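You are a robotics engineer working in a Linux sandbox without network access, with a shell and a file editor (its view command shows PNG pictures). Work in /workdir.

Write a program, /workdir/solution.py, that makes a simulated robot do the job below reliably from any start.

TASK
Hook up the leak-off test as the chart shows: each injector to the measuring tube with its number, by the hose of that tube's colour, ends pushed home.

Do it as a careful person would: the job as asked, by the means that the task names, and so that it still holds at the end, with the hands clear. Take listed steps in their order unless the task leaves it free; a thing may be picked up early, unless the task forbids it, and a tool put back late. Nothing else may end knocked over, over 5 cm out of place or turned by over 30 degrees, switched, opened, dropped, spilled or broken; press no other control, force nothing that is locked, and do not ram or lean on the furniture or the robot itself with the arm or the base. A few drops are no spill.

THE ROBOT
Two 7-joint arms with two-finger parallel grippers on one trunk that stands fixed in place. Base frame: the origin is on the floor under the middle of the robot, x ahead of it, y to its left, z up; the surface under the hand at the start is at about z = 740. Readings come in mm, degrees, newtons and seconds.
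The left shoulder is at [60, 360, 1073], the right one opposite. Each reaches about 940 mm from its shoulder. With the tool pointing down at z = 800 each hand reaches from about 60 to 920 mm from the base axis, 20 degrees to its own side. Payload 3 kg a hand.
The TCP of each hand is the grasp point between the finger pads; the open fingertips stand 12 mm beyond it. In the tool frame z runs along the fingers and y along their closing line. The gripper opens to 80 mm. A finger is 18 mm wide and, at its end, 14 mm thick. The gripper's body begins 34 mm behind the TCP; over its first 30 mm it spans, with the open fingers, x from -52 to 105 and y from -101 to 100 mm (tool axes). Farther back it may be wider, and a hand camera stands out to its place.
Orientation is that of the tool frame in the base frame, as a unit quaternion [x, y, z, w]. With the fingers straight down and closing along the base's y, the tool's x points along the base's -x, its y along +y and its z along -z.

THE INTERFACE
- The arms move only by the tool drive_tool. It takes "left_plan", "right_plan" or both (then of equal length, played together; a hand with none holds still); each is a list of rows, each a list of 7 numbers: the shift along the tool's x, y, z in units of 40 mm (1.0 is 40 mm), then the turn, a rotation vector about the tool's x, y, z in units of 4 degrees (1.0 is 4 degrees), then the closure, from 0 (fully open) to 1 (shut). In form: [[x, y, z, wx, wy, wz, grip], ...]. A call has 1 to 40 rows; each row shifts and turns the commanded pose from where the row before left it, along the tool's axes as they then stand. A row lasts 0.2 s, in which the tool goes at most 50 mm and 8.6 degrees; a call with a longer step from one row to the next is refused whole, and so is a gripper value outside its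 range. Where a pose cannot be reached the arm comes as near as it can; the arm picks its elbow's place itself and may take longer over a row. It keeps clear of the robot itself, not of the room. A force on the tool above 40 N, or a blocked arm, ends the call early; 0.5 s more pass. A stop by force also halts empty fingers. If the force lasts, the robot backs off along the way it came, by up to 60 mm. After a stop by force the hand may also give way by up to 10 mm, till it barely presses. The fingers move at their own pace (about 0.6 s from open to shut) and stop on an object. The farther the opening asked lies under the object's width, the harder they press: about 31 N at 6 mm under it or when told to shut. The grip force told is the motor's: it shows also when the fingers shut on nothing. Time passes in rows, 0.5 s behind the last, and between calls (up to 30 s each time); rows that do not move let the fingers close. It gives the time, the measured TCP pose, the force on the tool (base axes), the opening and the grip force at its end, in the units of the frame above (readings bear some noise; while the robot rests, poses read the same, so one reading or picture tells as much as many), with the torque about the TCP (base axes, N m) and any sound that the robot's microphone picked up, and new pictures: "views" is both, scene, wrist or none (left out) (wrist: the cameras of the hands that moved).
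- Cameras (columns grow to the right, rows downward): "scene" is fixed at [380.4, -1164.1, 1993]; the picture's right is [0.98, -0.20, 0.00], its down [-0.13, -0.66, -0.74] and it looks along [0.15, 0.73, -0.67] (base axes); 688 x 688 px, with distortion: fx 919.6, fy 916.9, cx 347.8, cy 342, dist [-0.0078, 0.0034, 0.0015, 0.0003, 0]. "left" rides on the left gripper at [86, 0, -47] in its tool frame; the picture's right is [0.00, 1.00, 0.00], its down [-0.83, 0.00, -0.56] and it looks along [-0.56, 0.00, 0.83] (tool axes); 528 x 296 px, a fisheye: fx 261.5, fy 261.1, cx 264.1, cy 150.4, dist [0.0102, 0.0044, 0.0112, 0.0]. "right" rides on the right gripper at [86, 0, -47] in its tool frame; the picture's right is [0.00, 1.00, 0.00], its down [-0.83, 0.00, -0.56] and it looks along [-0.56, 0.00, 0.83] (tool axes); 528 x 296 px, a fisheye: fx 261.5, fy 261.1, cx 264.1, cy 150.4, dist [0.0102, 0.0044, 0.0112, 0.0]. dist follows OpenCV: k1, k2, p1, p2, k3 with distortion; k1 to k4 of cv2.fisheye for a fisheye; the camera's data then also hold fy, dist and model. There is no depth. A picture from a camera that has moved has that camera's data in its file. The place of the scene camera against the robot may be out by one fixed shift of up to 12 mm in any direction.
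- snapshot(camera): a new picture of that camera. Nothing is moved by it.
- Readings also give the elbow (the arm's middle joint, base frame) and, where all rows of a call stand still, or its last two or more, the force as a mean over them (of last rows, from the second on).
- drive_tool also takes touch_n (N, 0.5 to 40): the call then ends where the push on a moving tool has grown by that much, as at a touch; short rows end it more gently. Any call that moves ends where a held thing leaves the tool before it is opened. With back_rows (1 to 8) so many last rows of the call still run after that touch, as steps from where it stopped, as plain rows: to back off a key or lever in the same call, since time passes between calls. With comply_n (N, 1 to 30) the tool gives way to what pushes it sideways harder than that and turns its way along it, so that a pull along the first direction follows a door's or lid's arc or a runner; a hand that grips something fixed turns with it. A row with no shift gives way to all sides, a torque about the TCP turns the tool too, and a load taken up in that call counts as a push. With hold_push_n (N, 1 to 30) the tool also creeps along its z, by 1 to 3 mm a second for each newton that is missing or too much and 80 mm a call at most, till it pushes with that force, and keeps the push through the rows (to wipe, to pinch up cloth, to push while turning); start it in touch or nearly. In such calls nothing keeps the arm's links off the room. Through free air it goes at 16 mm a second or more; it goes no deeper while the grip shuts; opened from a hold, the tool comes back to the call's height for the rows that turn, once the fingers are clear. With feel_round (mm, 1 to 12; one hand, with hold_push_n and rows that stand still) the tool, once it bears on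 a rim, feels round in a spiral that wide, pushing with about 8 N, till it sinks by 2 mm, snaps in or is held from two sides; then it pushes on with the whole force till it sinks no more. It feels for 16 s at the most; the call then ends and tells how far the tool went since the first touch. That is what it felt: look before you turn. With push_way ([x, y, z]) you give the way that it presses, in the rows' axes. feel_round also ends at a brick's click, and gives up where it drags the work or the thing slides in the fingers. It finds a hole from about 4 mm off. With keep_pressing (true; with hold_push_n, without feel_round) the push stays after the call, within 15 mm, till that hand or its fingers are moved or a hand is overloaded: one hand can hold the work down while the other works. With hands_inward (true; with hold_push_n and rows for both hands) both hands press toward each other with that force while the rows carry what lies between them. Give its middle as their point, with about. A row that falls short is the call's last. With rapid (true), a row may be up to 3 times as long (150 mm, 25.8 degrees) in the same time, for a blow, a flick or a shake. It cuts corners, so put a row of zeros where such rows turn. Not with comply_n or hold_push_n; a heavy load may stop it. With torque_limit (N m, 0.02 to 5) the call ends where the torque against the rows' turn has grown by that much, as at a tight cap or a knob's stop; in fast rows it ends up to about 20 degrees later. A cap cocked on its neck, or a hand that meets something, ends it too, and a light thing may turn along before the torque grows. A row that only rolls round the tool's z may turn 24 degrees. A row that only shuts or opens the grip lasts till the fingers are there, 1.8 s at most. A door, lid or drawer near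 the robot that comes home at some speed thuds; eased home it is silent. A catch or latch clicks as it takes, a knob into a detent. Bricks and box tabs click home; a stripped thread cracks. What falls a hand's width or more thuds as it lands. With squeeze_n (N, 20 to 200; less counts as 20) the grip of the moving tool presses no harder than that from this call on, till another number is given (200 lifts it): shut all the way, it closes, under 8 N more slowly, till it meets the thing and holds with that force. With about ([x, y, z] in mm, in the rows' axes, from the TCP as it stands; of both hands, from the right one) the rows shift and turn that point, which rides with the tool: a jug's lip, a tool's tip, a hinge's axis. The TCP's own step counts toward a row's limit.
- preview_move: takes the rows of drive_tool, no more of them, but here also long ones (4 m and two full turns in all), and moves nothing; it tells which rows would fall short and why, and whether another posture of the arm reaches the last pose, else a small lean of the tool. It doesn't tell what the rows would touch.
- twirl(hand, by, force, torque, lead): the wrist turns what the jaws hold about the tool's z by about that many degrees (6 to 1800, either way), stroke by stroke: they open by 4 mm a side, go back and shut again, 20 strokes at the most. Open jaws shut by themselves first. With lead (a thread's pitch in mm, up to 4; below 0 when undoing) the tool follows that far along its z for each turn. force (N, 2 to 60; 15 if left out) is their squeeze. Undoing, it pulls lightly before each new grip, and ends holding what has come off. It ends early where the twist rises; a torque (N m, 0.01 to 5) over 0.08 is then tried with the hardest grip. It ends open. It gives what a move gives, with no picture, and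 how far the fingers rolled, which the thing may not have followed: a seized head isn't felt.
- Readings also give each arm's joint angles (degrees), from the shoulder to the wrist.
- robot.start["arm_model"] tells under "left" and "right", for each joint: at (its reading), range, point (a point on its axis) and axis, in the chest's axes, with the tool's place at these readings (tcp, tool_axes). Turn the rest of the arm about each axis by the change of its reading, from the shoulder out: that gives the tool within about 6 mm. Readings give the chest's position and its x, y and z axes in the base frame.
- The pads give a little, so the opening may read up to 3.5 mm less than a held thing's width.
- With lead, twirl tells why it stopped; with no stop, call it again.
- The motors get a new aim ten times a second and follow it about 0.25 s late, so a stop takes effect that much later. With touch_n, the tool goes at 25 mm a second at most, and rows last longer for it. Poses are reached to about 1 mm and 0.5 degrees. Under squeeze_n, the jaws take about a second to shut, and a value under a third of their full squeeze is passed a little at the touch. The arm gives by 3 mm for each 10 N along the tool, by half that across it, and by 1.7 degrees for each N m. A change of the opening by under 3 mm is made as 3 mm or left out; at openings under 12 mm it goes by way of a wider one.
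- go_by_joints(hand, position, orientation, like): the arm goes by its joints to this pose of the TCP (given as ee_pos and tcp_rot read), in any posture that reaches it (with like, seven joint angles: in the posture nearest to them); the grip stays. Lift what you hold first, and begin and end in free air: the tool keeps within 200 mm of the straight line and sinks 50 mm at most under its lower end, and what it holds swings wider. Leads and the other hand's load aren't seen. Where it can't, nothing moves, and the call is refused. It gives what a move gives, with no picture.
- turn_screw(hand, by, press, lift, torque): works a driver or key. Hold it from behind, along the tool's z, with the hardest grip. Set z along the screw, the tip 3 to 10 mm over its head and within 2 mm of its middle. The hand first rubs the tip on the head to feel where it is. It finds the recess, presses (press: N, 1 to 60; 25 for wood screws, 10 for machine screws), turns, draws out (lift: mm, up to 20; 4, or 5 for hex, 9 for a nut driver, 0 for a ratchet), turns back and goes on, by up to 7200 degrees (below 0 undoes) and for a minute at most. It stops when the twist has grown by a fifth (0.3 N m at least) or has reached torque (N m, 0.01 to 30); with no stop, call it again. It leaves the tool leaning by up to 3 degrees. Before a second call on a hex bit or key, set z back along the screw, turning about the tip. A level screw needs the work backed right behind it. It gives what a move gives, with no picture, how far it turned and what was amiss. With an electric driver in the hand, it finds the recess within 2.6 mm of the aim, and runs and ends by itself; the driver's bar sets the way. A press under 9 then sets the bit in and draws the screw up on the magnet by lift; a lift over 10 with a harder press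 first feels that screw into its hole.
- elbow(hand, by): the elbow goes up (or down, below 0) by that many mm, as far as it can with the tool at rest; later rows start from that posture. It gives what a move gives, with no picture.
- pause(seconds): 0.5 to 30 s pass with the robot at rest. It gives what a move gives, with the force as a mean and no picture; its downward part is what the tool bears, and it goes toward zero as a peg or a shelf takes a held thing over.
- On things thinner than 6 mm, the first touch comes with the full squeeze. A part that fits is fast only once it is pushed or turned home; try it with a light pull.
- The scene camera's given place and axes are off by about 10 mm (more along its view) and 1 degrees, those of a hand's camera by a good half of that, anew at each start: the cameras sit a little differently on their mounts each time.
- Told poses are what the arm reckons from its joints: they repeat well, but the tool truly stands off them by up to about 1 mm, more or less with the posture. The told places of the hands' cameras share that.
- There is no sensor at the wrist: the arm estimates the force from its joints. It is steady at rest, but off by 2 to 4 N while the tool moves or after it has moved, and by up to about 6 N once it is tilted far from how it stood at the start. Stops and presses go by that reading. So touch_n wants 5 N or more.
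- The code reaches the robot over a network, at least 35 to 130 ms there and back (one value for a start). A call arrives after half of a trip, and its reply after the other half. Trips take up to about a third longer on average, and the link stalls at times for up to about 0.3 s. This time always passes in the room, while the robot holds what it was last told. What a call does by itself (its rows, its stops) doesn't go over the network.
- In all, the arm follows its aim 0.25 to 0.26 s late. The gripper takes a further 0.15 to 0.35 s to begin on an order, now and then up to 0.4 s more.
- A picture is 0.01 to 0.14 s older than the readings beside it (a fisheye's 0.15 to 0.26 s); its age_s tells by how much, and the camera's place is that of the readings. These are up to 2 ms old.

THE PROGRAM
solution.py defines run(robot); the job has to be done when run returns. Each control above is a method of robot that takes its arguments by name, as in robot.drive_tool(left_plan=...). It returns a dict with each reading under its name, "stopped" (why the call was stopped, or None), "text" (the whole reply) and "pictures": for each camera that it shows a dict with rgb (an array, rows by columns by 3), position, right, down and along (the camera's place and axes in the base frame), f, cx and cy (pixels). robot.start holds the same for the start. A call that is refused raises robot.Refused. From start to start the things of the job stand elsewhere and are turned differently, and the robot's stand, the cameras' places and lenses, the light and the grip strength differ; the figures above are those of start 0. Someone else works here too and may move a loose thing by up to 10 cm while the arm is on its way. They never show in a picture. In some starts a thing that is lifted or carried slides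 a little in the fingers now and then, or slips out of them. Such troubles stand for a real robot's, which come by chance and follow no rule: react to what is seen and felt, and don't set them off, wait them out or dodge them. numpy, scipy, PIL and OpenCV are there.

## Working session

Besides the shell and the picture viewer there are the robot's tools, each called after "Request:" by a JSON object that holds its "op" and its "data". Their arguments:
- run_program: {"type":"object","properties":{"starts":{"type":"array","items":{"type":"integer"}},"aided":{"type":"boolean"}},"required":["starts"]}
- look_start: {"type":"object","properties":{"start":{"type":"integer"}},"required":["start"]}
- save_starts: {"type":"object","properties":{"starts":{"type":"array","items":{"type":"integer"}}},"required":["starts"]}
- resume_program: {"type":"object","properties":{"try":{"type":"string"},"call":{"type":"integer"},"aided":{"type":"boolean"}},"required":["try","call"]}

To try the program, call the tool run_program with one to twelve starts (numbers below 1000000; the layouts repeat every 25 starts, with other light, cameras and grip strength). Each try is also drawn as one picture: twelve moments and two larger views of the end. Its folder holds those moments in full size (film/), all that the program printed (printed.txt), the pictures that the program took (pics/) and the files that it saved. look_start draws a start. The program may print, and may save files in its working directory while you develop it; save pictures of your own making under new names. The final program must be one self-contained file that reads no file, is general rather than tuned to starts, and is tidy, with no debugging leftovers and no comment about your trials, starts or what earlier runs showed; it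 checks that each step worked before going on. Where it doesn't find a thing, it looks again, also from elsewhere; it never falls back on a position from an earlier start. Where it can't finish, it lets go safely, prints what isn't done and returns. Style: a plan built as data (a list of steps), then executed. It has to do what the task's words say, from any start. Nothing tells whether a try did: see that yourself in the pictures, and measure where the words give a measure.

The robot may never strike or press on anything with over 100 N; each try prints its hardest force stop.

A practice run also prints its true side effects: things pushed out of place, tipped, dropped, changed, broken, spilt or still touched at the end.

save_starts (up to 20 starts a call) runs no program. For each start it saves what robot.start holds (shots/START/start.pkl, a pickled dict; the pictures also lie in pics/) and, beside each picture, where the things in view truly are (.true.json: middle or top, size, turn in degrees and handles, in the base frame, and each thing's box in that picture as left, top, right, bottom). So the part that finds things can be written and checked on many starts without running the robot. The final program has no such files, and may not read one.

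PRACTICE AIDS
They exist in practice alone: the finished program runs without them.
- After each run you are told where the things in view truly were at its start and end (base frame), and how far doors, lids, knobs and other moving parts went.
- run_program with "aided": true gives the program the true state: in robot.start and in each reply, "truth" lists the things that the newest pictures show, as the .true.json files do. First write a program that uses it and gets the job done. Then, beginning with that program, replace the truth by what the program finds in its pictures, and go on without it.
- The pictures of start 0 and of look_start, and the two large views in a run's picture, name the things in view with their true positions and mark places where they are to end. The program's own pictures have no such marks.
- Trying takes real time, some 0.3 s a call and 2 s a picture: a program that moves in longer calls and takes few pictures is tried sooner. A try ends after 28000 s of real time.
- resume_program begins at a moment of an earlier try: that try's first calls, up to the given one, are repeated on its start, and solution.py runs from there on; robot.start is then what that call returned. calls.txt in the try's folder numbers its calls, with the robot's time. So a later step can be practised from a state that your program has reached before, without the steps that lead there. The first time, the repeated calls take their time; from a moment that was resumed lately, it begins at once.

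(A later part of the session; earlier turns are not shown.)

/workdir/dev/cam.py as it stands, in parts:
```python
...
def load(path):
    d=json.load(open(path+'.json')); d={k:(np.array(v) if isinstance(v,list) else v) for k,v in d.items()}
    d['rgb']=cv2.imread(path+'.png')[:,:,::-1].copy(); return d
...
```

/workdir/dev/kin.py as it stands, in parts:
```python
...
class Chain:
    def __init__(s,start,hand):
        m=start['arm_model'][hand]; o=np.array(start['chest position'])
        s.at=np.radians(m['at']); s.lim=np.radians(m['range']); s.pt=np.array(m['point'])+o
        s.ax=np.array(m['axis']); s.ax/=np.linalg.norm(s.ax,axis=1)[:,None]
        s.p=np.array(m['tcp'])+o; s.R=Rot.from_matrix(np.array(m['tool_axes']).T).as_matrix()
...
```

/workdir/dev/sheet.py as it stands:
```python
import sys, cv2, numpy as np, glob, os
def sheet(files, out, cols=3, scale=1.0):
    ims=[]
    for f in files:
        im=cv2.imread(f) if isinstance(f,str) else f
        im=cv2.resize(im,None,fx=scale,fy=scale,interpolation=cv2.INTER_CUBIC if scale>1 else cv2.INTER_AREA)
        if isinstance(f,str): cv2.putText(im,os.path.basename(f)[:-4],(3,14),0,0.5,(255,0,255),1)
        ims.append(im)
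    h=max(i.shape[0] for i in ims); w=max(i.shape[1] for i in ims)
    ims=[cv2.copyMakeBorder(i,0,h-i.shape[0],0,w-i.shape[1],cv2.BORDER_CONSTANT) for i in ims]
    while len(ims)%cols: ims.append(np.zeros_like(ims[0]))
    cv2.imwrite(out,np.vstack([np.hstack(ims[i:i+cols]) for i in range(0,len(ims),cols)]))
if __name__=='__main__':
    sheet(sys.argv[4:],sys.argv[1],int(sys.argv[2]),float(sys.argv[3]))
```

```bash
cd /workdir
mkdir -p src && cat > src/1_base.py <<'E'
"""Hooks up the injector leak-off test.

The hand cameras locate the tube and injector ports, and are calibrated on them.  Each hose
end is gripped by its sleeve and pushed into its port until it snaps home.  An end that
cannot be gripped that way where it lies is first laid on a free part of the bench.
Lengths are in mm, angles in degrees, positions in the base frame.
"""
import itertools
from dataclasses import dataclass, field

import cv2
import numpy as np
from scipy.ndimage import map_coordinates
from scipy.optimize import least_squares, linear_sum_assignment
from scipy.spatial.transform import Rotation

X, Y, Z = np.eye(3)
COLOURS = ('red', 'blue', 'yellow', 'green')

BENCH = 740.0
RADIUS, HALF, NOSE = 7.0, 13.0, 23.0    # a hose end: sleeve radius, half length, middle to tip
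LYING = BENCH + RADIUS
SPAN = 470.0                            # how far a hose comfortably stretches
SPACING = {'tube': 42.0, 'injector': 65.0}
HEIGHT = {'tube': 135.0, 'injector': 125.0}
SOLIDS = {                              # boxes about the middle of each row of ports
    'tube': [((0, -86, -135), (28, 86, 12)), ((-24, -100, -135), (51, 100, -128))],
    'injector': [((-45, -136, -125), (45, 136, -61)), ((-60, -156, -125), (60, 156, -118)),
                 ((-30, -110, -65), (30, 110, -52)), ((-16, -114, -65), (30, 114, 0))],
}


class Setback(Exception):
    """An attempt did not work; the step may be tried again."""


def unit(vector):
    return vector / max(np.linalg.norm(vector), 1e-9)


def gap(a, b):
    return float(np.linalg.norm(np.subtract(a, b)))


def wrap(angle):
    return (angle + 180.0) % 360.0 - 180.0


def heading(yaw, rise=0.0):
    yaw, rise = np.radians([yaw, rise])
    return np.array([np.cos(yaw) * np.cos(rise), np.sin(yaw) * np.cos(rise), np.sin(rise)])


def bearing(vector):
    return float(np.degrees(np.arctan2(vector[1], vector[0])))


def frame(yaw):
    return np.stack([heading(yaw), heading(yaw + 90), Z], axis=1)


def corners(low, high):
    return np.array(list(itertools.product(*zip(low, high))), float)


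@dataclass
class Pose:
    """A tool pose with a level closing line; with a positive pitch the fingers lean toward yaw."""
    position: np.ndarray
    yaw: float = 0.0
    pitch: float = 0.0

    @property
    def axes(self):
        return np.stack([-heading(self.yaw, self.pitch), heading(self.yaw + 90),
                         heading(self.yaw, self.pitch - 90)], axis=1)

    def shifted(self, shift):
        return Pose(self.position + shift, self.yaw, self.pitch)

    def at_height(self, z):
        return self.shifted(Z * (z - self.position[2]))


@dataclass
class End:
    """A hose end: the middle of its sleeve, and where its tip points."""
    colour: str
    centre: np.ndarray
    yaw: float
    rise: float = 0.0
    score: float = 0.0

    @property
    def axis(self):
        return heading(self.yaw, self.rise)


@dataclass
class Port:
    kind: str
    number: int
    mouth: np.ndarray
    yaw: float
    colour: str = ''
    done: bool = False

    @property
    def inward(self):
        return heading(self.yaw) if self.kind == 'tube' else -Z

    def seated(self, short=0.0):
        """The hose end as it sits in this port, or so far short of that."""
        return End(self.colour, self.mouth - self.inward * (HALF + short), self.yaw,
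                   0.0 if self.kind == 'tube' else -90.0)

    def __str__(self):
        return f'{self.colour} hose to {self.kind} {self.number}'


@dataclass
class Row:
    """The four ports of the rack or of the injector block."""
    kind: str
    centre: np.ndarray
    yaw: float = 0.0

    @property
    def mouths(self):
        return self.centre + np.outer(np.arange(4) - 1.5, heading(self.yaw + 90)) * SPACING[self.kind]

    def place(self, local):
        return self.centre + np.asarray(local, float) @ frame(self.yaw).T

    def clearance(self, points):
        """The least distance from the points to the solid parts that carry this row."""
        local = (points - self.centre) @ frame(self.yaw)
        return min(np.linalg.norm(local - np.clip(local, low, high), axis=1).min()
                   for low, high in SOLIDS[self.kind])


E
cat > src/2_see.py <<'E'
# ---------------------------------------------------------------- pictures

def ramp(values, low, high):
    return np.clip((values - low) / (high - low), 0.0, 1.0)


class View:
    """A picture of a hand camera, with its fisheye model and its colour maps."""

    def __init__(self, picture, hand, mount, fingers=()):
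        self.hand = hand
        self.rgb = np.asarray(picture['rgb'])
        self.focal = np.array([picture['f'], picture['fy']])
        self.middle = np.array([picture['cx'], picture['cy']])
        self.dist = np.asarray(picture['dist'], float)
        self.told_eye = np.asarray(picture['position'], float)
        self.told_axes = np.stack([picture['right'], picture['down'], picture['along']], axis=1)
        self.remount(mount)
        self.open = 1.0 - self.cover(fingers)
        self.paint = self.colour_maps()

    def remount(self, mount):
        """Applies a correction of the camera's place and turn on its mount."""
        self.eye = self.told_eye + self.told_axes @ mount[:3]
        self.axes = self.told_axes @ Rotation.from_rotvec(mount[3:], degrees=True).as_matrix()

    def stretch(self, angle):
        return 1.0 + sum(k * angle ** (2 * i + 2) for i, k in enumerate(self.dist))

    def project(self, points):
        local = (points - self.eye) @ self.axes
        off = np.maximum(np.hypot(local[..., 0], local[..., 1]), 1e-9)
        angle = np.arctan2(off, local[..., 2])
        return self.middle + self.focal * local[..., :2] * (angle * self.stretch(angle) / off)[..., None]

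    def rays(self, pixels):
        plane = (np.asarray(pixels, float) - self.middle) / self.focal
        off = angle = np.maximum(np.linalg.norm(plane, axis=-1, keepdims=True), 1e-9)
        for _ in range(6):
            angle = off / self.stretch(angle)
        return np.concatenate([plane * np.sin(angle) / off, np.cos(angle)], axis=-1) @ self.axes.T

    def on_level(self, pixels, z):
        rays = self.rays(pixels)
        return self.eye + rays * (z - self.eye[2]) / np.minimum(rays[..., 2:], -1e-3)

    def sample(self, image, points):
        pixels = self.project(points)
        return map_coordinates(image, [pixels[..., 1], pixels[..., 0]], order=1, cval=0.0)

    def cover(self, bodies):
        """A mask of the pixels that convex bodies, each given by its corners, take up."""
        mask = np.zeros(self.rgb.shape[:2], np.uint8)
        for body in bodies:
            pairs = np.array(list(itertools.combinations(body, 2)))
            points = np.linspace(pairs[:, 0], pairs[:, 1], 6).reshape(-1, 3)
            points = points[(points - self.eye) @ self.axes[:, 2] > 5]
            if len(points) > 2:
                cv2.fillConvexPoly(mask, cv2.convexHull(np.round(self.project(points)).astype(np.int32)), 1)
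        return mask.astype(np.float32)

    def colour_maps(self):
        smooth = cv2.GaussianBlur(self.rgb.astype(np.float32), (0, 0), 0.7) + 4.0
        red, blue = np.log(smooth[..., 0] / smooth[..., 1]), np.log(smooth[..., 2] / smooth[..., 1])
        lit = ramp(smooth.max(axis=2), 22, 36)
        yellow = -blue - 1.25 * red
        maps = {
            'red': ramp(red + 0.35 * blue, 0.34, 0.72) * ramp(blue, -0.85, -0.6),
            'blue': ramp(blue - 0.5 * red, 0.12, 0.48) * ramp(-red, -0.25, -0.05),
            'yellow': ramp(yellow, 0.26, 0.7) * ramp(red, -0.15, -0.03),
            'green': ramp(-red, -0.02, 0.4) * ramp(-blue, 0.1, 0.25),
            'wood': ramp(red, 0.1, 0.17) * ramp(-blue, 0.16, 0.24) * ramp(-abs(yellow - 0.05), -0.36, -0.24),
            'metal': ramp(-np.hypot(red, blue), -0.32, -0.16),
        }
        maps = {name: image * lit for name, image in maps.items()}
        maps['hose'] = np.max([maps[colour] for colour in COLOURS], axis=0)
        return maps


# ---------------------------------------------------------------- finding the ports

def dark_dots(rgb):
    """The middles of small dark spots on a plain pale ground."""
    grey = cv2.GaussianBlur(cv2.cvtColor(rgb, cv2.COLOR_RGB2GRAY).astype(np.float32), (0, 0), 0.6)
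    square = np.ones((3, 3), np.uint8)
    dots = []
    for size in (7, 13, 21):
        disc = cv2.getStructuringElement(cv2.MORPH_ELLIPSE, (size, size))
        ground = cv2.morphologyEx(grey, cv2.MORPH_CLOSE, disc)
        depth = (ground - grey) / (ground + 5) * (ground > 40)
        peaks = (depth >= cv2.dilate(depth, disc)) & (depth > 0.3)
        for row, column in np.argwhere(peaks[size:-size, size:-size]) + size:
            if any(abs(column - u) + abs(row - v) < 5 for u, v in dots):
                continue
            window = np.s_[row - size:row + size + 1, column - size:column + size + 1]
            patch, low = grey[window], grey[row, column]
            labels = cv2.connectedComponents((patch < (ground[row, column] + low) / 2).astype(np.uint8))[1]
            spot = (labels == labels[size, size]).astype(np.uint8)
            if spot.sum() > spot[1:-1, 1:-1].sum():
                continue
            spot = cv2.dilate(spot, square)
            rim = cv2.dilate(spot, square) > spot
            level, tint = np.median(patch[rim]), np.median(rgb[window][rim], axis=0)
            if patch[rim].std() > 0.16 * level or np.ptp(tint) > 0.42 * tint.max() or low > 0.68 * level:
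                continue
            weight = ramp(-patch, -0.9 * level, -0.8 * low - 0.2 * level) * spot
            rows, columns = np.mgrid[window]
            dots.append((np.average(columns, weights=weight), np.average(rows, weights=weight)))
    return np.array(dots).reshape(-1, 2)


def rows_seen(view, dots, kind):
    """Every run of four dots that is spaced like this kind of port."""
    points = view.on_level(dots, BENCH + HEIGHT[kind])
    points = points[(np.linalg.norm(points - view.eye, axis=1) < 420) & (points[:, 0] > 550)]
    for first, last in itertools.permutations(points, 2):
        step = (last - first) / 3
        if abs(np.linalg.norm(step) / SPACING[kind] - 1) < 0.12 and abs(step[0]) < 0.4 * step[1]:
            if sum(np.linalg.norm(points - first - i * step, axis=1).min() for i in (1, 2)) < 5:
                yield Row(kind, (first + last) / 2, bearing(step) - 90)


def agreed_row(sightings, kind):
    """The row of ports that at least two pictures agree on, or None."""
    found = [(view, row) for view, dots in sightings for row in rows_seen(view, dots, kind)]
    groups = [[(view, row) for view, row in found if gap(row.centre, seed.centre) < 16] for _, seed in found]
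    group = max(groups, key=lambda group: len({view for view, _ in group}), default=[])
    if len({view for view, _ in group}) < 2:
        return None
    return Row(kind, np.mean([row.centre for _, row in group], axis=0), np.mean([row.yaw for _, row in group]))


def adjust(sightings, rows):
    """Fits the rows and both camera mounts to all the dots.

    Returns the rows, the mounts and how many dots each camera contributed.
    """
    def unpack(x):
        fitted = [Row(row.kind, x[12 + 4 * i:15 + 4 * i], x[15 + 4 * i]) for i, row in enumerate(rows)]
        mounts = {'left': x[:6], 'right': x[6:12]}
        for view, _ in sightings:
            view.remount(mounts[view.hand])
        return fitted, mounts, np.vstack([row.mouths for row in fitted])

    def misfit(x, matches):
        fitted, _, mouths = unpack(x)
        errors = [(view.project(mouths[which]) - dots).ravel() for view, which, dots in matches]
        heights = [row.centre[2] - BENCH - HEIGHT[row.kind] for row in fitted]
        return np.concatenate(errors + [x[:12] * np.tile([0.06] * 3 + [0.6] * 3, 2), heights])

    x = np.concatenate([np.zeros(12)] + [[*row.centre, row.yaw] for row in rows])
    for gate, scale in ((20, 4.0), (8, 1.0), (2.5, 0.5)):
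        mouths, matches = unpack(x)[2], []
        for view, dots in sightings:
            if len(dots):
                distances = np.linalg.norm(view.project(mouths)[:, None] - dots, axis=2)
                which = np.nonzero(distances.min(axis=1) < gate)[0]
                matches.append((view, which, dots[distances.argmin(axis=1)[which]]))
        x = least_squares(misfit, x, args=(matches,), loss='cauchy', f_scale=scale).x
    counts = {hand: sum(len(which) for view, which, _ in matches if view.hand == hand) for hand in ('left', 'right')}
    return (*unpack(x)[:2], counts)


def tube_colours(views, rack):
    """The colour of each tube, read from its label on top of the rack."""
    patch = np.array([(x, y, 12) for x in range(5, 24, 3) for y in range(-12, 13, 3)]) @ frame(rack.yaw).T
    votes = np.array([[sum(view.sample(view.paint[colour], mouth + patch).mean() for view in views)
                       for colour in COLOURS] for mouth in rack.mouths])
    return [COLOURS[i] for i in linear_sum_assignment(-votes)[1]]


# ---------------------------------------------------------------- finding the hose ends

FLANK = np.array([(along, side, 0.0) for side in (-1, 1) for along in np.linspace(-0.75, 0.75, 6)])
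ARC = np.array([(1.0, np.cos(angle), np.sin(angle)) for angle in np.radians([25, 40, 53, 127, 140, 155])])


def outline(eye, end, margins):
    """Points on the outline of the sleeve as seen from eye, grown by each margin: flanks, then faces."""
    axis = end.axis
    side = unit(np.cross(axis, eye - end.centre))
    ahead = (eye - end.centre) @ axis
    shape = np.vstack([FLANK] + [ARC * (way, 1, -1 if ahead * way > HALF else 1) for way in (-1, 1)])
    sizes = np.add.outer(margins, [HALF, RADIUS, RADIUS])
    return end.centre + (sizes[:, None] * shape) @ np.stack([axis, side, np.cross(side, axis)])


def edge_offsets(view, end, width):
    """How far the coloured patch reaches beyond each point of the outline."""
    points = outline(view.eye, end, np.linspace(-width, width, 5))
    offsets = (view.sample(view.paint[end.colour], points).mean(axis=0) - 0.5) * 2 * width
    return offsets * view.sample(view.open, points).min(axis=0)


def likeness(view, end):
    """How well the picture shows a sleeve there, from 0 to 1."""
    margin = max(1.6, 1.6 * gap(view.eye, end.centre) / view.focal[0])
    points = outline(view.eye, end, np.array([-4.5, -margin, margin]))
    core, inner, outer = view.sample(view.paint[end.colour], points)
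    seen = view.sample(view.open, points).min(axis=0)
    if seen.mean() < 0.5:
        return 0.0
    contrast = np.clip(np.minimum(core, inner) - outer, 0, 1) * seen
    parts = [part.sum() / max(weight.sum(), 2) for part, weight in zip(np.split(contrast, 4), np.split(seen, 4))]
    return float(np.mean(parts) * 0.7 + np.sort(parts)[1] * 0.3)


def fit_end(views, end, lying=True):
    """Fits the sleeve's outline to the pictures; a lying end stays flat on the bench."""
    def shaped(x):
        if lying:
            return End(end.colour, np.array([x[0], x[1], LYING]), x[2])
        return End(end.colour, np.array([x[0], x[1], x[3]]), x[2], x[4])

    def misfit(x, width):
        errors = [edge_offsets(view, shaped(x), width) * min(1.0, 150 / gap(view.eye, end.centre)) for view in views]
        return np.concatenate(errors + [(x - start) * [0.01, 0.01, 0.002, 0.02, 0.01][:len(x)]])

    x = start = np.array([*end.centre[:2], end.yaw, end.centre[2], end.rise])[:3 if lying else 5]
    for width in (3.5, 1.5):
        x = least_squares(misfit, x, args=(width,), loss='soft_l1', f_scale=0.4, xtol=1e-5, ftol=1e-4, max_nfev=20,
                          x_scale=[1, 1, 4, 1, 4][:len(x)], jac=slopes(misfit)).x
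    fitted = shaped(x)
    fitted.score = float(np.mean([likeness(view, fitted) for view in views]))
    return fitted


def slopes(function, step=0.2):
    """A Jacobian by differences wide enough to span the grain of a picture."""
    def jacobian(x, *args):
        base = function(x, *args)
        return np.stack([(function(x + change, *args) - base) / step for change in np.eye(len(x)) * step], axis=1)
    return jacobian


def oriented(views, end):
    """The same end, turned round if need be so that it points from its brass tail to its metal tip."""
    def tail_likeness(view, way):
        axis = end.axis * way
        side = unit(np.cross(axis, view.eye - end.centre))
        stub = end.centre + np.outer(np.linspace(15, 21, 5), axis)
        fan = end.centre + np.linspace(26, 38, 5)[:, None, None] * (axis + np.outer(np.linspace(-0.2, 0.2, 9), side))
        return (view.sample(view.paint['yellow'], stub).mean() - view.sample(view.paint['metal'], stub).mean()
                + view.sample(view.paint[end.colour], fan - 2 * Z).max(axis=1).min())

    if sum(tail_likeness(view, 1) - tail_likeness(view, -1) for view in views) > 0:
        return End(end.colour, end.centre, wrap(end.yaw + 180), -end.rise, end.score)
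    return end


def find_ends(view, colour, rows):
    """The loose ends of this colour that a picture shows, the clearest first."""
    rack = next(row for row in rows if row.kind == 'tube')
    labels = view.cover([rack.place(corners((-3, -88, -135), (30, 88, 14)))])
    mask = cv2.resize(view.paint[colour] * (1 - labels) * view.open, None, fx=2, fy=2) > 0.5
    thickness = cv2.GaussianBlur(cv2.distanceTransform(mask.astype(np.uint8), cv2.DIST_L2, 5), (0, 0), 1.5) / 2
    peaks = np.argwhere((thickness >= cv2.dilate(thickness, np.ones((9, 9)))) & (thickness > 2.0))
    radii, pixels = thickness[tuple(peaks.T)], peaks[:, ::-1] / 2 - 0.25
    spots = view.on_level(pixels, LYING)
    sizes = radii * np.linalg.norm(spots - view.eye, axis=1) / view.focal[0] / RADIUS
    ends, tried = [], []
    for i in np.argsort(abs(np.log(sizes))):
        raised = view.eye + (spots[i] - view.eye) / max(sizes[i], 1.0)
        if sizes[i] < 0.62 or raised[0] > rack.centre[0] + 70 or gap(raised, view.eye) > 620:
            continue
        if len(tried) > 14 or any(gap(spots[i], spot) < 9 for spot in tried):
            continue
        tried.append(spots[i])
        guesses = [End(colour, spots[i] + heading(yaw) * shift, yaw)
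                   for yaw in range(0, 180, 20) for shift in (-6, 0, 6)]
        end = fit_end([view], max(guesses, key=lambda guess: likeness(view, guess)))
        if end.score < 0.7 and sizes[i] > 0.85:
            guesses = [End(colour, raised, yaw, rise) for yaw in range(0, 360, 30) for rise in (0, 30, 60)]
            loose = fit_end([view], max(guesses, key=lambda guess: likeness(view, guess)), lying=False)
            if loose.score > max(end.score + 0.15, 0.65) and LYING - 15 < loose.centre[2] < BENCH + 170:
                end = loose
        if end.score > 0.45:
            ends.append(oriented([view], end))
    ends.sort(key=lambda end: -end.score)
    return [end for i, end in enumerate(ends) if all(gap(end.centre, other.centre) > 11 for other in ends[:i])]


E
cat > dev/t8.py <<'E'
import sys,pickle,json,time; sys.path.insert(0,'dev')
from sheet import sheet
exec(open('src/1_base.py').read()+open('src/2_see.py').read())
ims=[]
for s in (0,3,21,22,1,9):
    log=pickle.load(open(f'runs/005_start{s}/log.pkl','rb'))
    t=time.time()
    S=[(lambda v:(v,dark_dots(v.rgb)))(View(l[3],l[0],np.zeros(6))) for l in log]
    rows=[agreed_row(S,k) for k in ('tube','injector')]
    rows,m,c=adjust(S,rows)
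    print(s,[(r.centre.round(1),round(r.yaw,2)) for r in rows],{k:v.round(1).tolist() for k,v in m.items()},c,tube_colours([v for v,_ in S],rows[0])[::-1],round(time.time()-t,1))
    T={}
    for h in ('left','right','scene'):
        for th in json.load(open(f'shots/{s}/pics/000_{h}.true.json'))['things']:
            if 'end' in th['name']: T[tuple(th['centre'])]=th['name'].split()[0]
    E=[];t=time.time()
    for i in (0,7,8,15):
        v=S[i][0]; im=v.rgb[:,:,::-1].copy()
        for col in COLOURS:
            for e in find_ends(v,col,rows):
                d=min((gap(e.centre,k),k) for k,cc in T.items() if cc==col)
                ok=(e.axis[1]>0)==(col in('red','green'))
                if d[0]>3 or not ok or e.score<0.6: print('   odd',i,col,e.centre.round(1),round(e.yaw),round(e.score,2),round(d[0],1),ok)
                else: E.append([*(e.centre-d[1])[:2],e.score])
                a,b=v.project(np.array([e.centre,e.centre+e.axis*35])).astype(int)
                cv2.arrowedLine(im,tuple(a),tuple(b),(255,0,255),1)
        if i in(0,15): ims.append(im)
    E=np.array(E); print('   n',len(E),'mean',E.mean(0).round(2),'sd',E.std(0).round(2),round(time.time()-t,1))
sheet(ims,'v/a.png',3,1)
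E
python3 dev/t8.py
```

```text
0 [(array([ 744.8, -130.3,  875.1]), np.float64(0.17)), (array([750.4, 144.7, 865.2]), np.float64(0.25))] {'left': [2.1, -2.2, -8.9, 0.2, 0.6, 0.2], 'right': [1.0, -4.7, -8.0, 0.4, 0.4, 0.5]} {'left': 54, 'right': 53} ['red', 'blue', 'yellow', 'green'] 1.0
   odd 0 blue [615.3 207.1 747. ] -99 0.86 4.3 True
   odd 0 blue [665.  198.3 747. ] -102 0.85 3.8 True
   odd 7 red [493.2 -20.2 770.4] 80 0.82 23.7 True
   odd 7 blue [613.8 206.5 747. ] -101 0.84 3.5 True
   odd 8 green [686.  -84.8 747. ] 109 0.9 4.3 True
   odd 8 green [ 639.1 -101.3  747. ] 110 0.89 4.8 True
   odd 15 green [685.7 -85.2 747. ] 110 0.89 4.6 True
   odd 15 green [ 638.9 -101.6  747. ] 111 0.84 5.0 True
   n 22 mean [ 0.46 -0.21  0.96] sd [0.51 0.84 0.03] 1.5
3 [(array([ 793.6, -230. ,  874.8]), np.float64(0.09)), (array([800. ,  44.5, 865.1]), np.float64(0.08))] {'left': [-3.4, 0.3, 6.0, -0.4, 0.2, 0.0], 'right': [2.0, 0.4, -8.9, 0.3, -0.1, -1.1]} {'left': 45, 'right': 49} ['red', 'blue', 'yellow', 'green'] 1.0
   odd 7 blue [1035.9  754.2  747. ] 195 0.6 894.5 True
   odd 8 blue [729.3 -89.5 747. ] -105 0.81 3.5 True
   odd 8 blue [680.1 -74.4 747. ] -105 0.77 4.5 True
   odd 8 green [ 677.6 -183.   747. ] 77 0.8 3.0 True
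   odd 8 green [ 725.3 -199.1  747. ] 80 0.76 4.1 True
   odd 15 blue [728.4 -89.2 747. ] -103 0.84 3.3 True
   odd 15 blue [680.3 -74.3 747. ] -101 0.65 4.4 True
   odd 15 green [ 724.6 -198.9  747. ] 82 0.69 3.9 True
   n 25 mean [ 0.2  -0.42  0.94] sd [0.73 0.67 0.06] 1.4
21 [(array([ 742.9, -129.8,  874.9]), np.float64(-0.07)), (array([749.9, 145.3, 864.8]), np.float64(-0.07))] {'left': [-2.6, -0.2, 5.6, -0.2, -0.3, -0.2], 'right': [-0.2, -2.7, 4.2, -0.4, 0.4, -0.2]} {'left': 53, 'right': 52} ['red', 'blue', 'yellow', 'green'] 0.9
   odd 0 blue [679.4 202.5 747. ] -110 0.96 4.2 True
   odd 0 blue [631.4 217.8 747. ] -109 0.77 5.0 True
   odd 0 yellow [ 778.9 -160.1  907.3] 91 0.97 394.5 False
   odd 0 yellow [ 780.7 -162.4  896. ] 159 0.86 392.7 False
   odd 7 blue [630.3 217.7 747. ] -111 0.75 4.7 True
   odd 8 green [652.4 -50.8 747. ] 118 0.83 4.1 True
   odd 8 green [608.1 -73.3 747. ] 116 0.82 3.5 True
   odd 15 blue [1017.6  879.6  747. ] 140 0.48 761.1 False
   odd 15 green [651.8 -51.9 747. ] 118 0.8 4.9 True
   odd 15 green [607.6 -74.7 747. ] 117 0.79 4.7 True
   n 20 mean [-0.51  0.31  0.96] sd [0.71 0.72 0.04] 2.4
22 [(array([793.8, -30.2, 875.3]), np.float64(-0.25)), (array([801.2, 245.1, 865.3]), np.float64(-0.01))] {'left': [-1.7, 3.3, 2.4, -0.7, -0.0, -0.1], 'right': [4.0, -1.5, -6.4, -0.1, 0.5, 0.2]} {'left': 47, 'right': 32} ['red', 'blue', 'yellow', 'green'] 0.8
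   odd 0 blue [690.2 255.8 747. ] -61 0.78 3.9 True
   odd 0 blue [718.7 279.  747. ] -64 0.77 5.2 True
   odd 0 yellow [555.9 279.5 747. ] -108 0.94 6.2 True
   odd 0 yellow [596.1 269.9 747. ] -109 0.91 6.6 True
   odd 0 yellow [1087.9   43.5  747. ] 101 0.86 541.8 False
   odd 0 yellow [617.3 326.4 747. ] 69 0.76 66.9 False
   odd 0 yellow [633.8 371.1 747. ] 67 0.52 114.6 False
   odd 7 blue [718.5 276.7 747. ] -65 0.74 3.1 True
   odd 7 yellow [595.8 268.4 747. ] -109 0.92 5.1 True
   odd 7 yellow [555.4 277.9 747. ] -110 0.92 4.6 True
   odd 15 green [735.8  44.2 747. ] 125 0.86 3.4 True
   n 24 mean [0.7  0.32 0.94] sd [0.91 1.13 0.06] 1.2
1 [(array([ 743.4, -231.7,  875.1]), np.float64(0.1)), (array([749.9,  43.8, 864.9]), np.float64(0.15))] {'left': [-2.6, -0.1, 3.1, -0.3, 0.2, -0.6], 'right': [-2.4, -1.5, 9.8, -0.4, 0.0, -0.2]} {'left': 40, 'right': 58} ['red', 'blue', 'yellow', 'green'] 1.0
   odd 0 yellow [528.8 -27.5 745.6] 260 0.81 7.7 True
   odd 8 blue [623.5  -7.9 747. ] -93 0.79 4.9 True
   odd 8 green [ 637.4 -159.4  747. ] 117 0.86 6.6 True
   odd 8 green [ 682.4 -137.3  747. ] 117 0.78 7.7 True
   odd 15 blue [673.2 -11.6 747. ] -92 0.94 3.7 True
   odd 15 blue [622.4  -8.2 747. ] -95 0.79 5.5 True
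   odd 15 green [ 637.1 -160.9  747. ] 117 0.82 8.0 True
   odd 15 green [ 683.7 -139.1  747. ] 125 0.63 9.8 True
   n 24 mean [-0.76 -1.72  0.97] sd [0.39 0.73 0.04] 1.5
9 [(array([743.8, -29.4, 873.4]), np.float64(-0.07)), (array([750.1, 245.9, 864. ]), np.float64(0.02))] {'left': [-1.0, -2.4, 3.2, -0.6, 0.2, 0.2], 'right': [2.6, 0.2, 13.6, -0.4, -0.3, -0.1]} {'left': 58, 'right': 45} ['red', 'blue', 'yellow', 'green'] 0.9
   odd 0 blue [633.5 262.3 747. ] -97 0.79 7.3 True
   odd 0 blue [584.5 266.7 747. ] -100 0.78 5.7 True
   odd 0 yellow [773.7 -15.6 903.9] 206 0.99 349.7 True
   odd 0 green [664.6  41.6 747. ] 71 0.87 3.6 True
   odd 7 red [555.4  91.  747. ] 86 0.89 3.0 True
   odd 7 red [501.7  58.3 747. ] 92 0.69 37.1 True
   odd 7 blue [632.8 261.1 747. ] -97 0.87 6.1 True
   odd 7 blue [585.1 269.9 747. ] -104 0.61 9.0 True
   odd 7 green [664.5  42.2 747. ] 71 0.85 4.3 True
   odd 8 blue [633.2 258.3 747. ] -97 0.81 3.3 True
   odd 8 yellow [976.7 -32.5 747. ] 90 0.79 493.2 False
   odd 15 red [499.5 100.4 841.1] 100 0.82 94.5 True
   n 18 mean [-0.5   1.6   0.94] sd [0.55 0.7  0.08] 2.0
```

View /workdir/v/a.png

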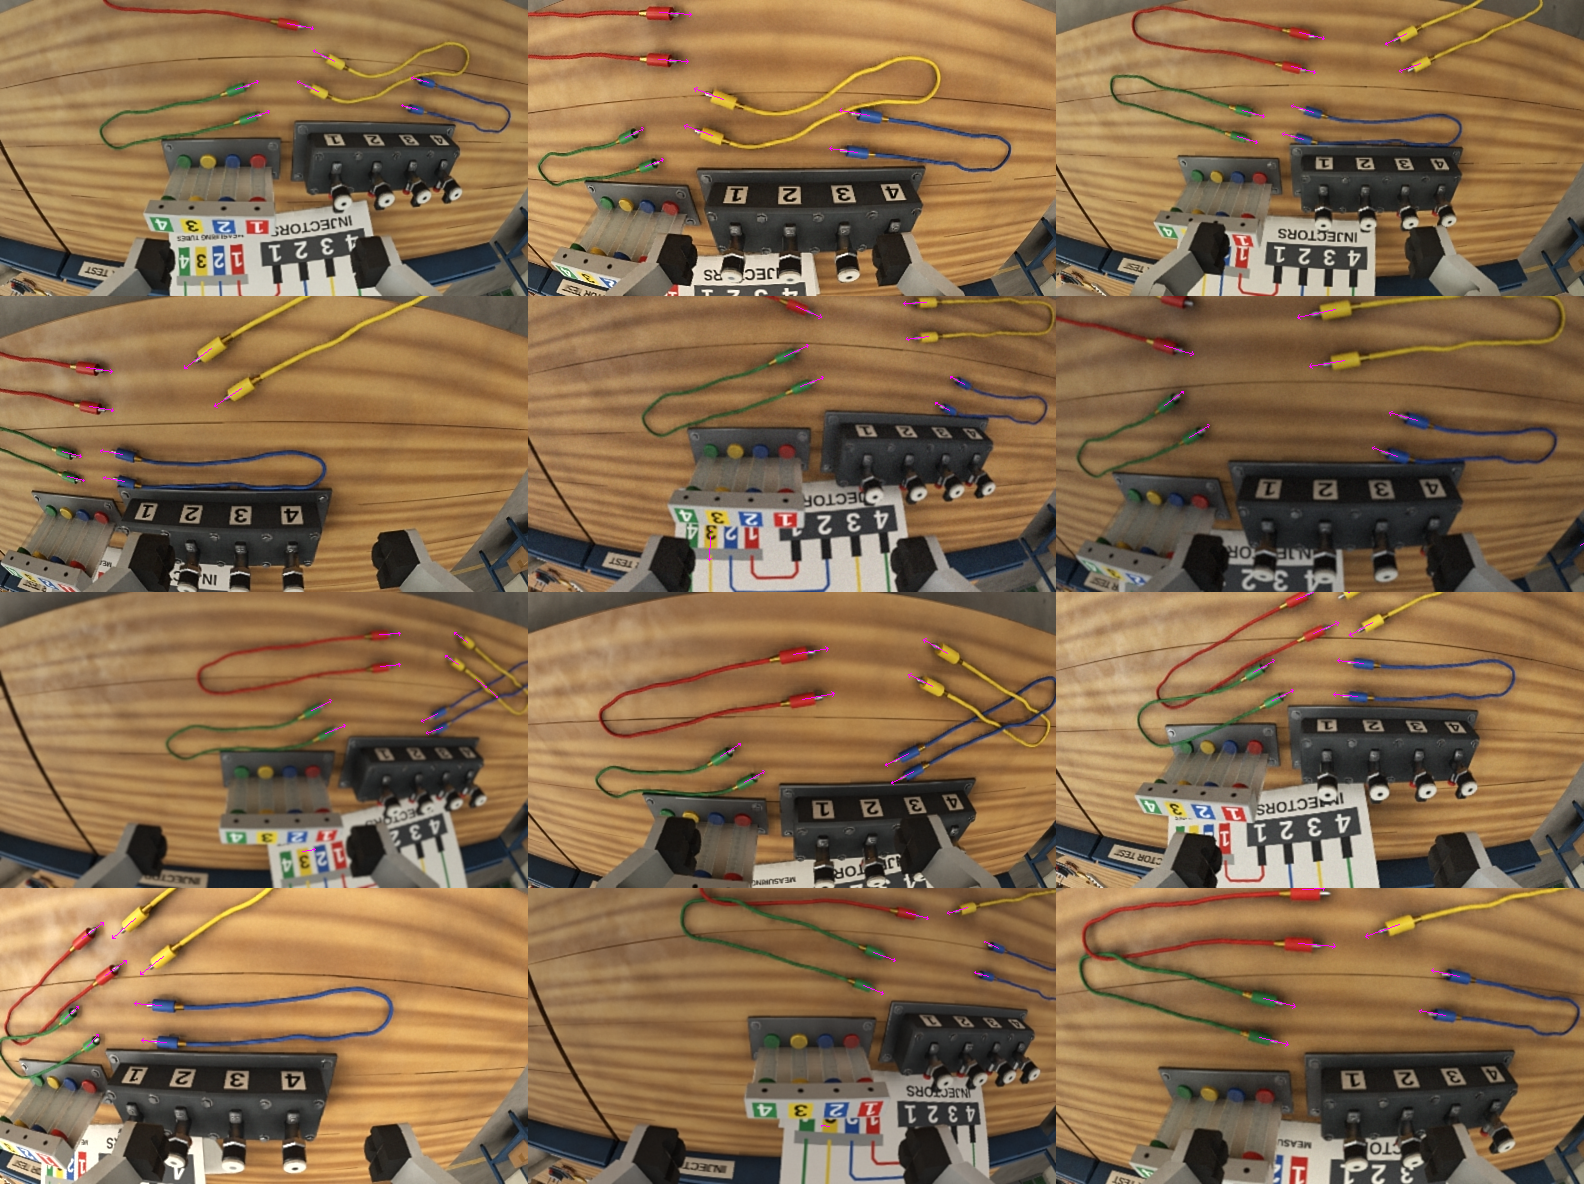

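```bash
cd /workdir && ls . src dev runs && cat src/1_base.py
```

```text
.:
dev
pics
runs
shots
solution.py
src
start0
v

dev:
cam.py
kin.py
lib0.py
mont.py
sheet.py
t1.py
t2.py
t3.py
t4.py
t5.py
t6.py
t7.py
t8.py

runs:
002_start1
004_start0
005_start0
005_start1
005_start21
005_start22
005_start3
005_start9
006_start0
007_start0
008_start0

src:
1_base.py
2_see.py
"""Hooks up the injector leak-off test.

The hand cameras locate the tube and injector ports, and are calibrated on them.  Each hose
end is gripped by its sleeve and pushed into its port until it snaps home.  An end that
cannot be gripped that way where it lies is first laid on a free part of the bench.
Lengths are in mm, angles in degrees, positions in the base frame.
"""
import itertools
from dataclasses import dataclass, field

import cv2
import numpy as np
from scipy.ndimage import map_coordinates
from scipy.optimize import least_squares, linear_sum_assignment
from scipy.spatial.transform import Rotation

X, Y, Z = np.eye(3)
COLOURS = ('red', 'blue', 'yellow', 'green')

BENCH = 740.0
RADIUS, HALF, NOSE = 7.0, 13.0, 23.0    # a hose end: sleeve radius, half length, middle to tip
LYING = BENCH + RADIUS
SPAN = 470.0                            # how far a hose comfortably stretches
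SPACING = {'tube': 42.0, 'injector': 65.0}
HEIGHT = {'tube': 135.0, 'injector': 125.0}
SOLIDS = {                              # boxes about the middle of each row of ports
    'tube': [((0, -86, -135), (28, 86, 12)), ((-24, -100, -135), (51, 100, -128))],
    'injector': [((-45, -136, -125), (45, 136, -61)), ((-60, -156, -125), (60, 156, -118)),
                 ((-30, -110, -65), (30, 110, -52)), ((-16, -114, -65), (30, 114, 0))],
}


class Setback(Exception):
    """An attempt did not work; the step may be tried again."""


def unit(vector):
    return vector / max(np.linalg.norm(vector), 1e-9)


def gap(a, b):
    return float(np.linalg.norm(np.subtract(a, b)))


def wrap(angle):
    return (angle + 180.0) % 360.0 - 180.0


def heading(yaw, rise=0.0):
    yaw, rise = np.radians([yaw, rise])
    return np.array([np.cos(yaw) * np.cos(rise), np.sin(yaw) * np.cos(rise), np.sin(rise)])


def bearing(vector):
    return float(np.degrees(np.arctan2(vector[1], vector[0])))


def frame(yaw):
    return np.stack([heading(yaw), heading(yaw + 90), Z], axis=1)


def corners(low, high):
    return np.array(list(itertools.product(*zip(low, high))), float)


@dataclass
class Pose:
    """A tool pose with a level closing line; with a positive pitch the fingers lean toward yaw."""
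    position: np.ndarray
    yaw: float = 0.0
    pitch: float = 0.0

    @property
    def axes(self):
        return np.stack([-heading(self.yaw, self.pitch), heading(self.yaw + 90),
                         heading(self.yaw, self.pitch - 90)], axis=1)

    def shifted(self, shift):
        return Pose(self.position + shift, self.yaw, self.pitch)

    def at_height(self, z):
        return self.shifted(Z * (z - self.position[2]))


@dataclass
class End:
    """A hose end: the middle of its sleeve, and where its tip points."""
    colour: str
    centre: np.ndarray
    yaw: float
    rise: float = 0.0
    score: float = 0.0

    @property
    def axis(self):
        return heading(self.yaw, self.rise)


@dataclass
class Port:
    kind: str
    number: int
    mouth: np.ndarray
    yaw: float
    colour: str = ''
    done: bool = False

    @property
    def inward(self):
        return heading(self.yaw) if self.kind == 'tube' else -Z

    def seated(self, short=0.0):
        """The hose end as it sits in this port, or so far short of that."""
        return End(self.colour, self.mouth - self.inward * (HALF + short), self.yaw,
                   0.0 if self.kind == 'tube' else -90.0)

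    def __str__(self):
        return f'{self.colour} hose to {self.kind} {self.number}'


@dataclass
class Row:
    """The four ports of the rack or of the injector block."""
    kind: str
    centre: np.ndarray
    yaw: float = 0.0

    @property
    def mouths(self):
        return self.centre + np.outer(np.arange(4) - 1.5, heading(self.yaw + 90)) * SPACING[self.kind]

    def place(self, local):
        return self.centre + np.asarray(local, float) @ frame(self.yaw).T

    def clearance(self, points):
        """The least distance from the points to the solid parts that carry this row."""
        local = (points - self.centre) @ frame(self.yaw)
        return min(np.linalg.norm(local - np.clip(local, low, high), axis=1).min()
                   for low, high in SOLIDS[self.kind])
```

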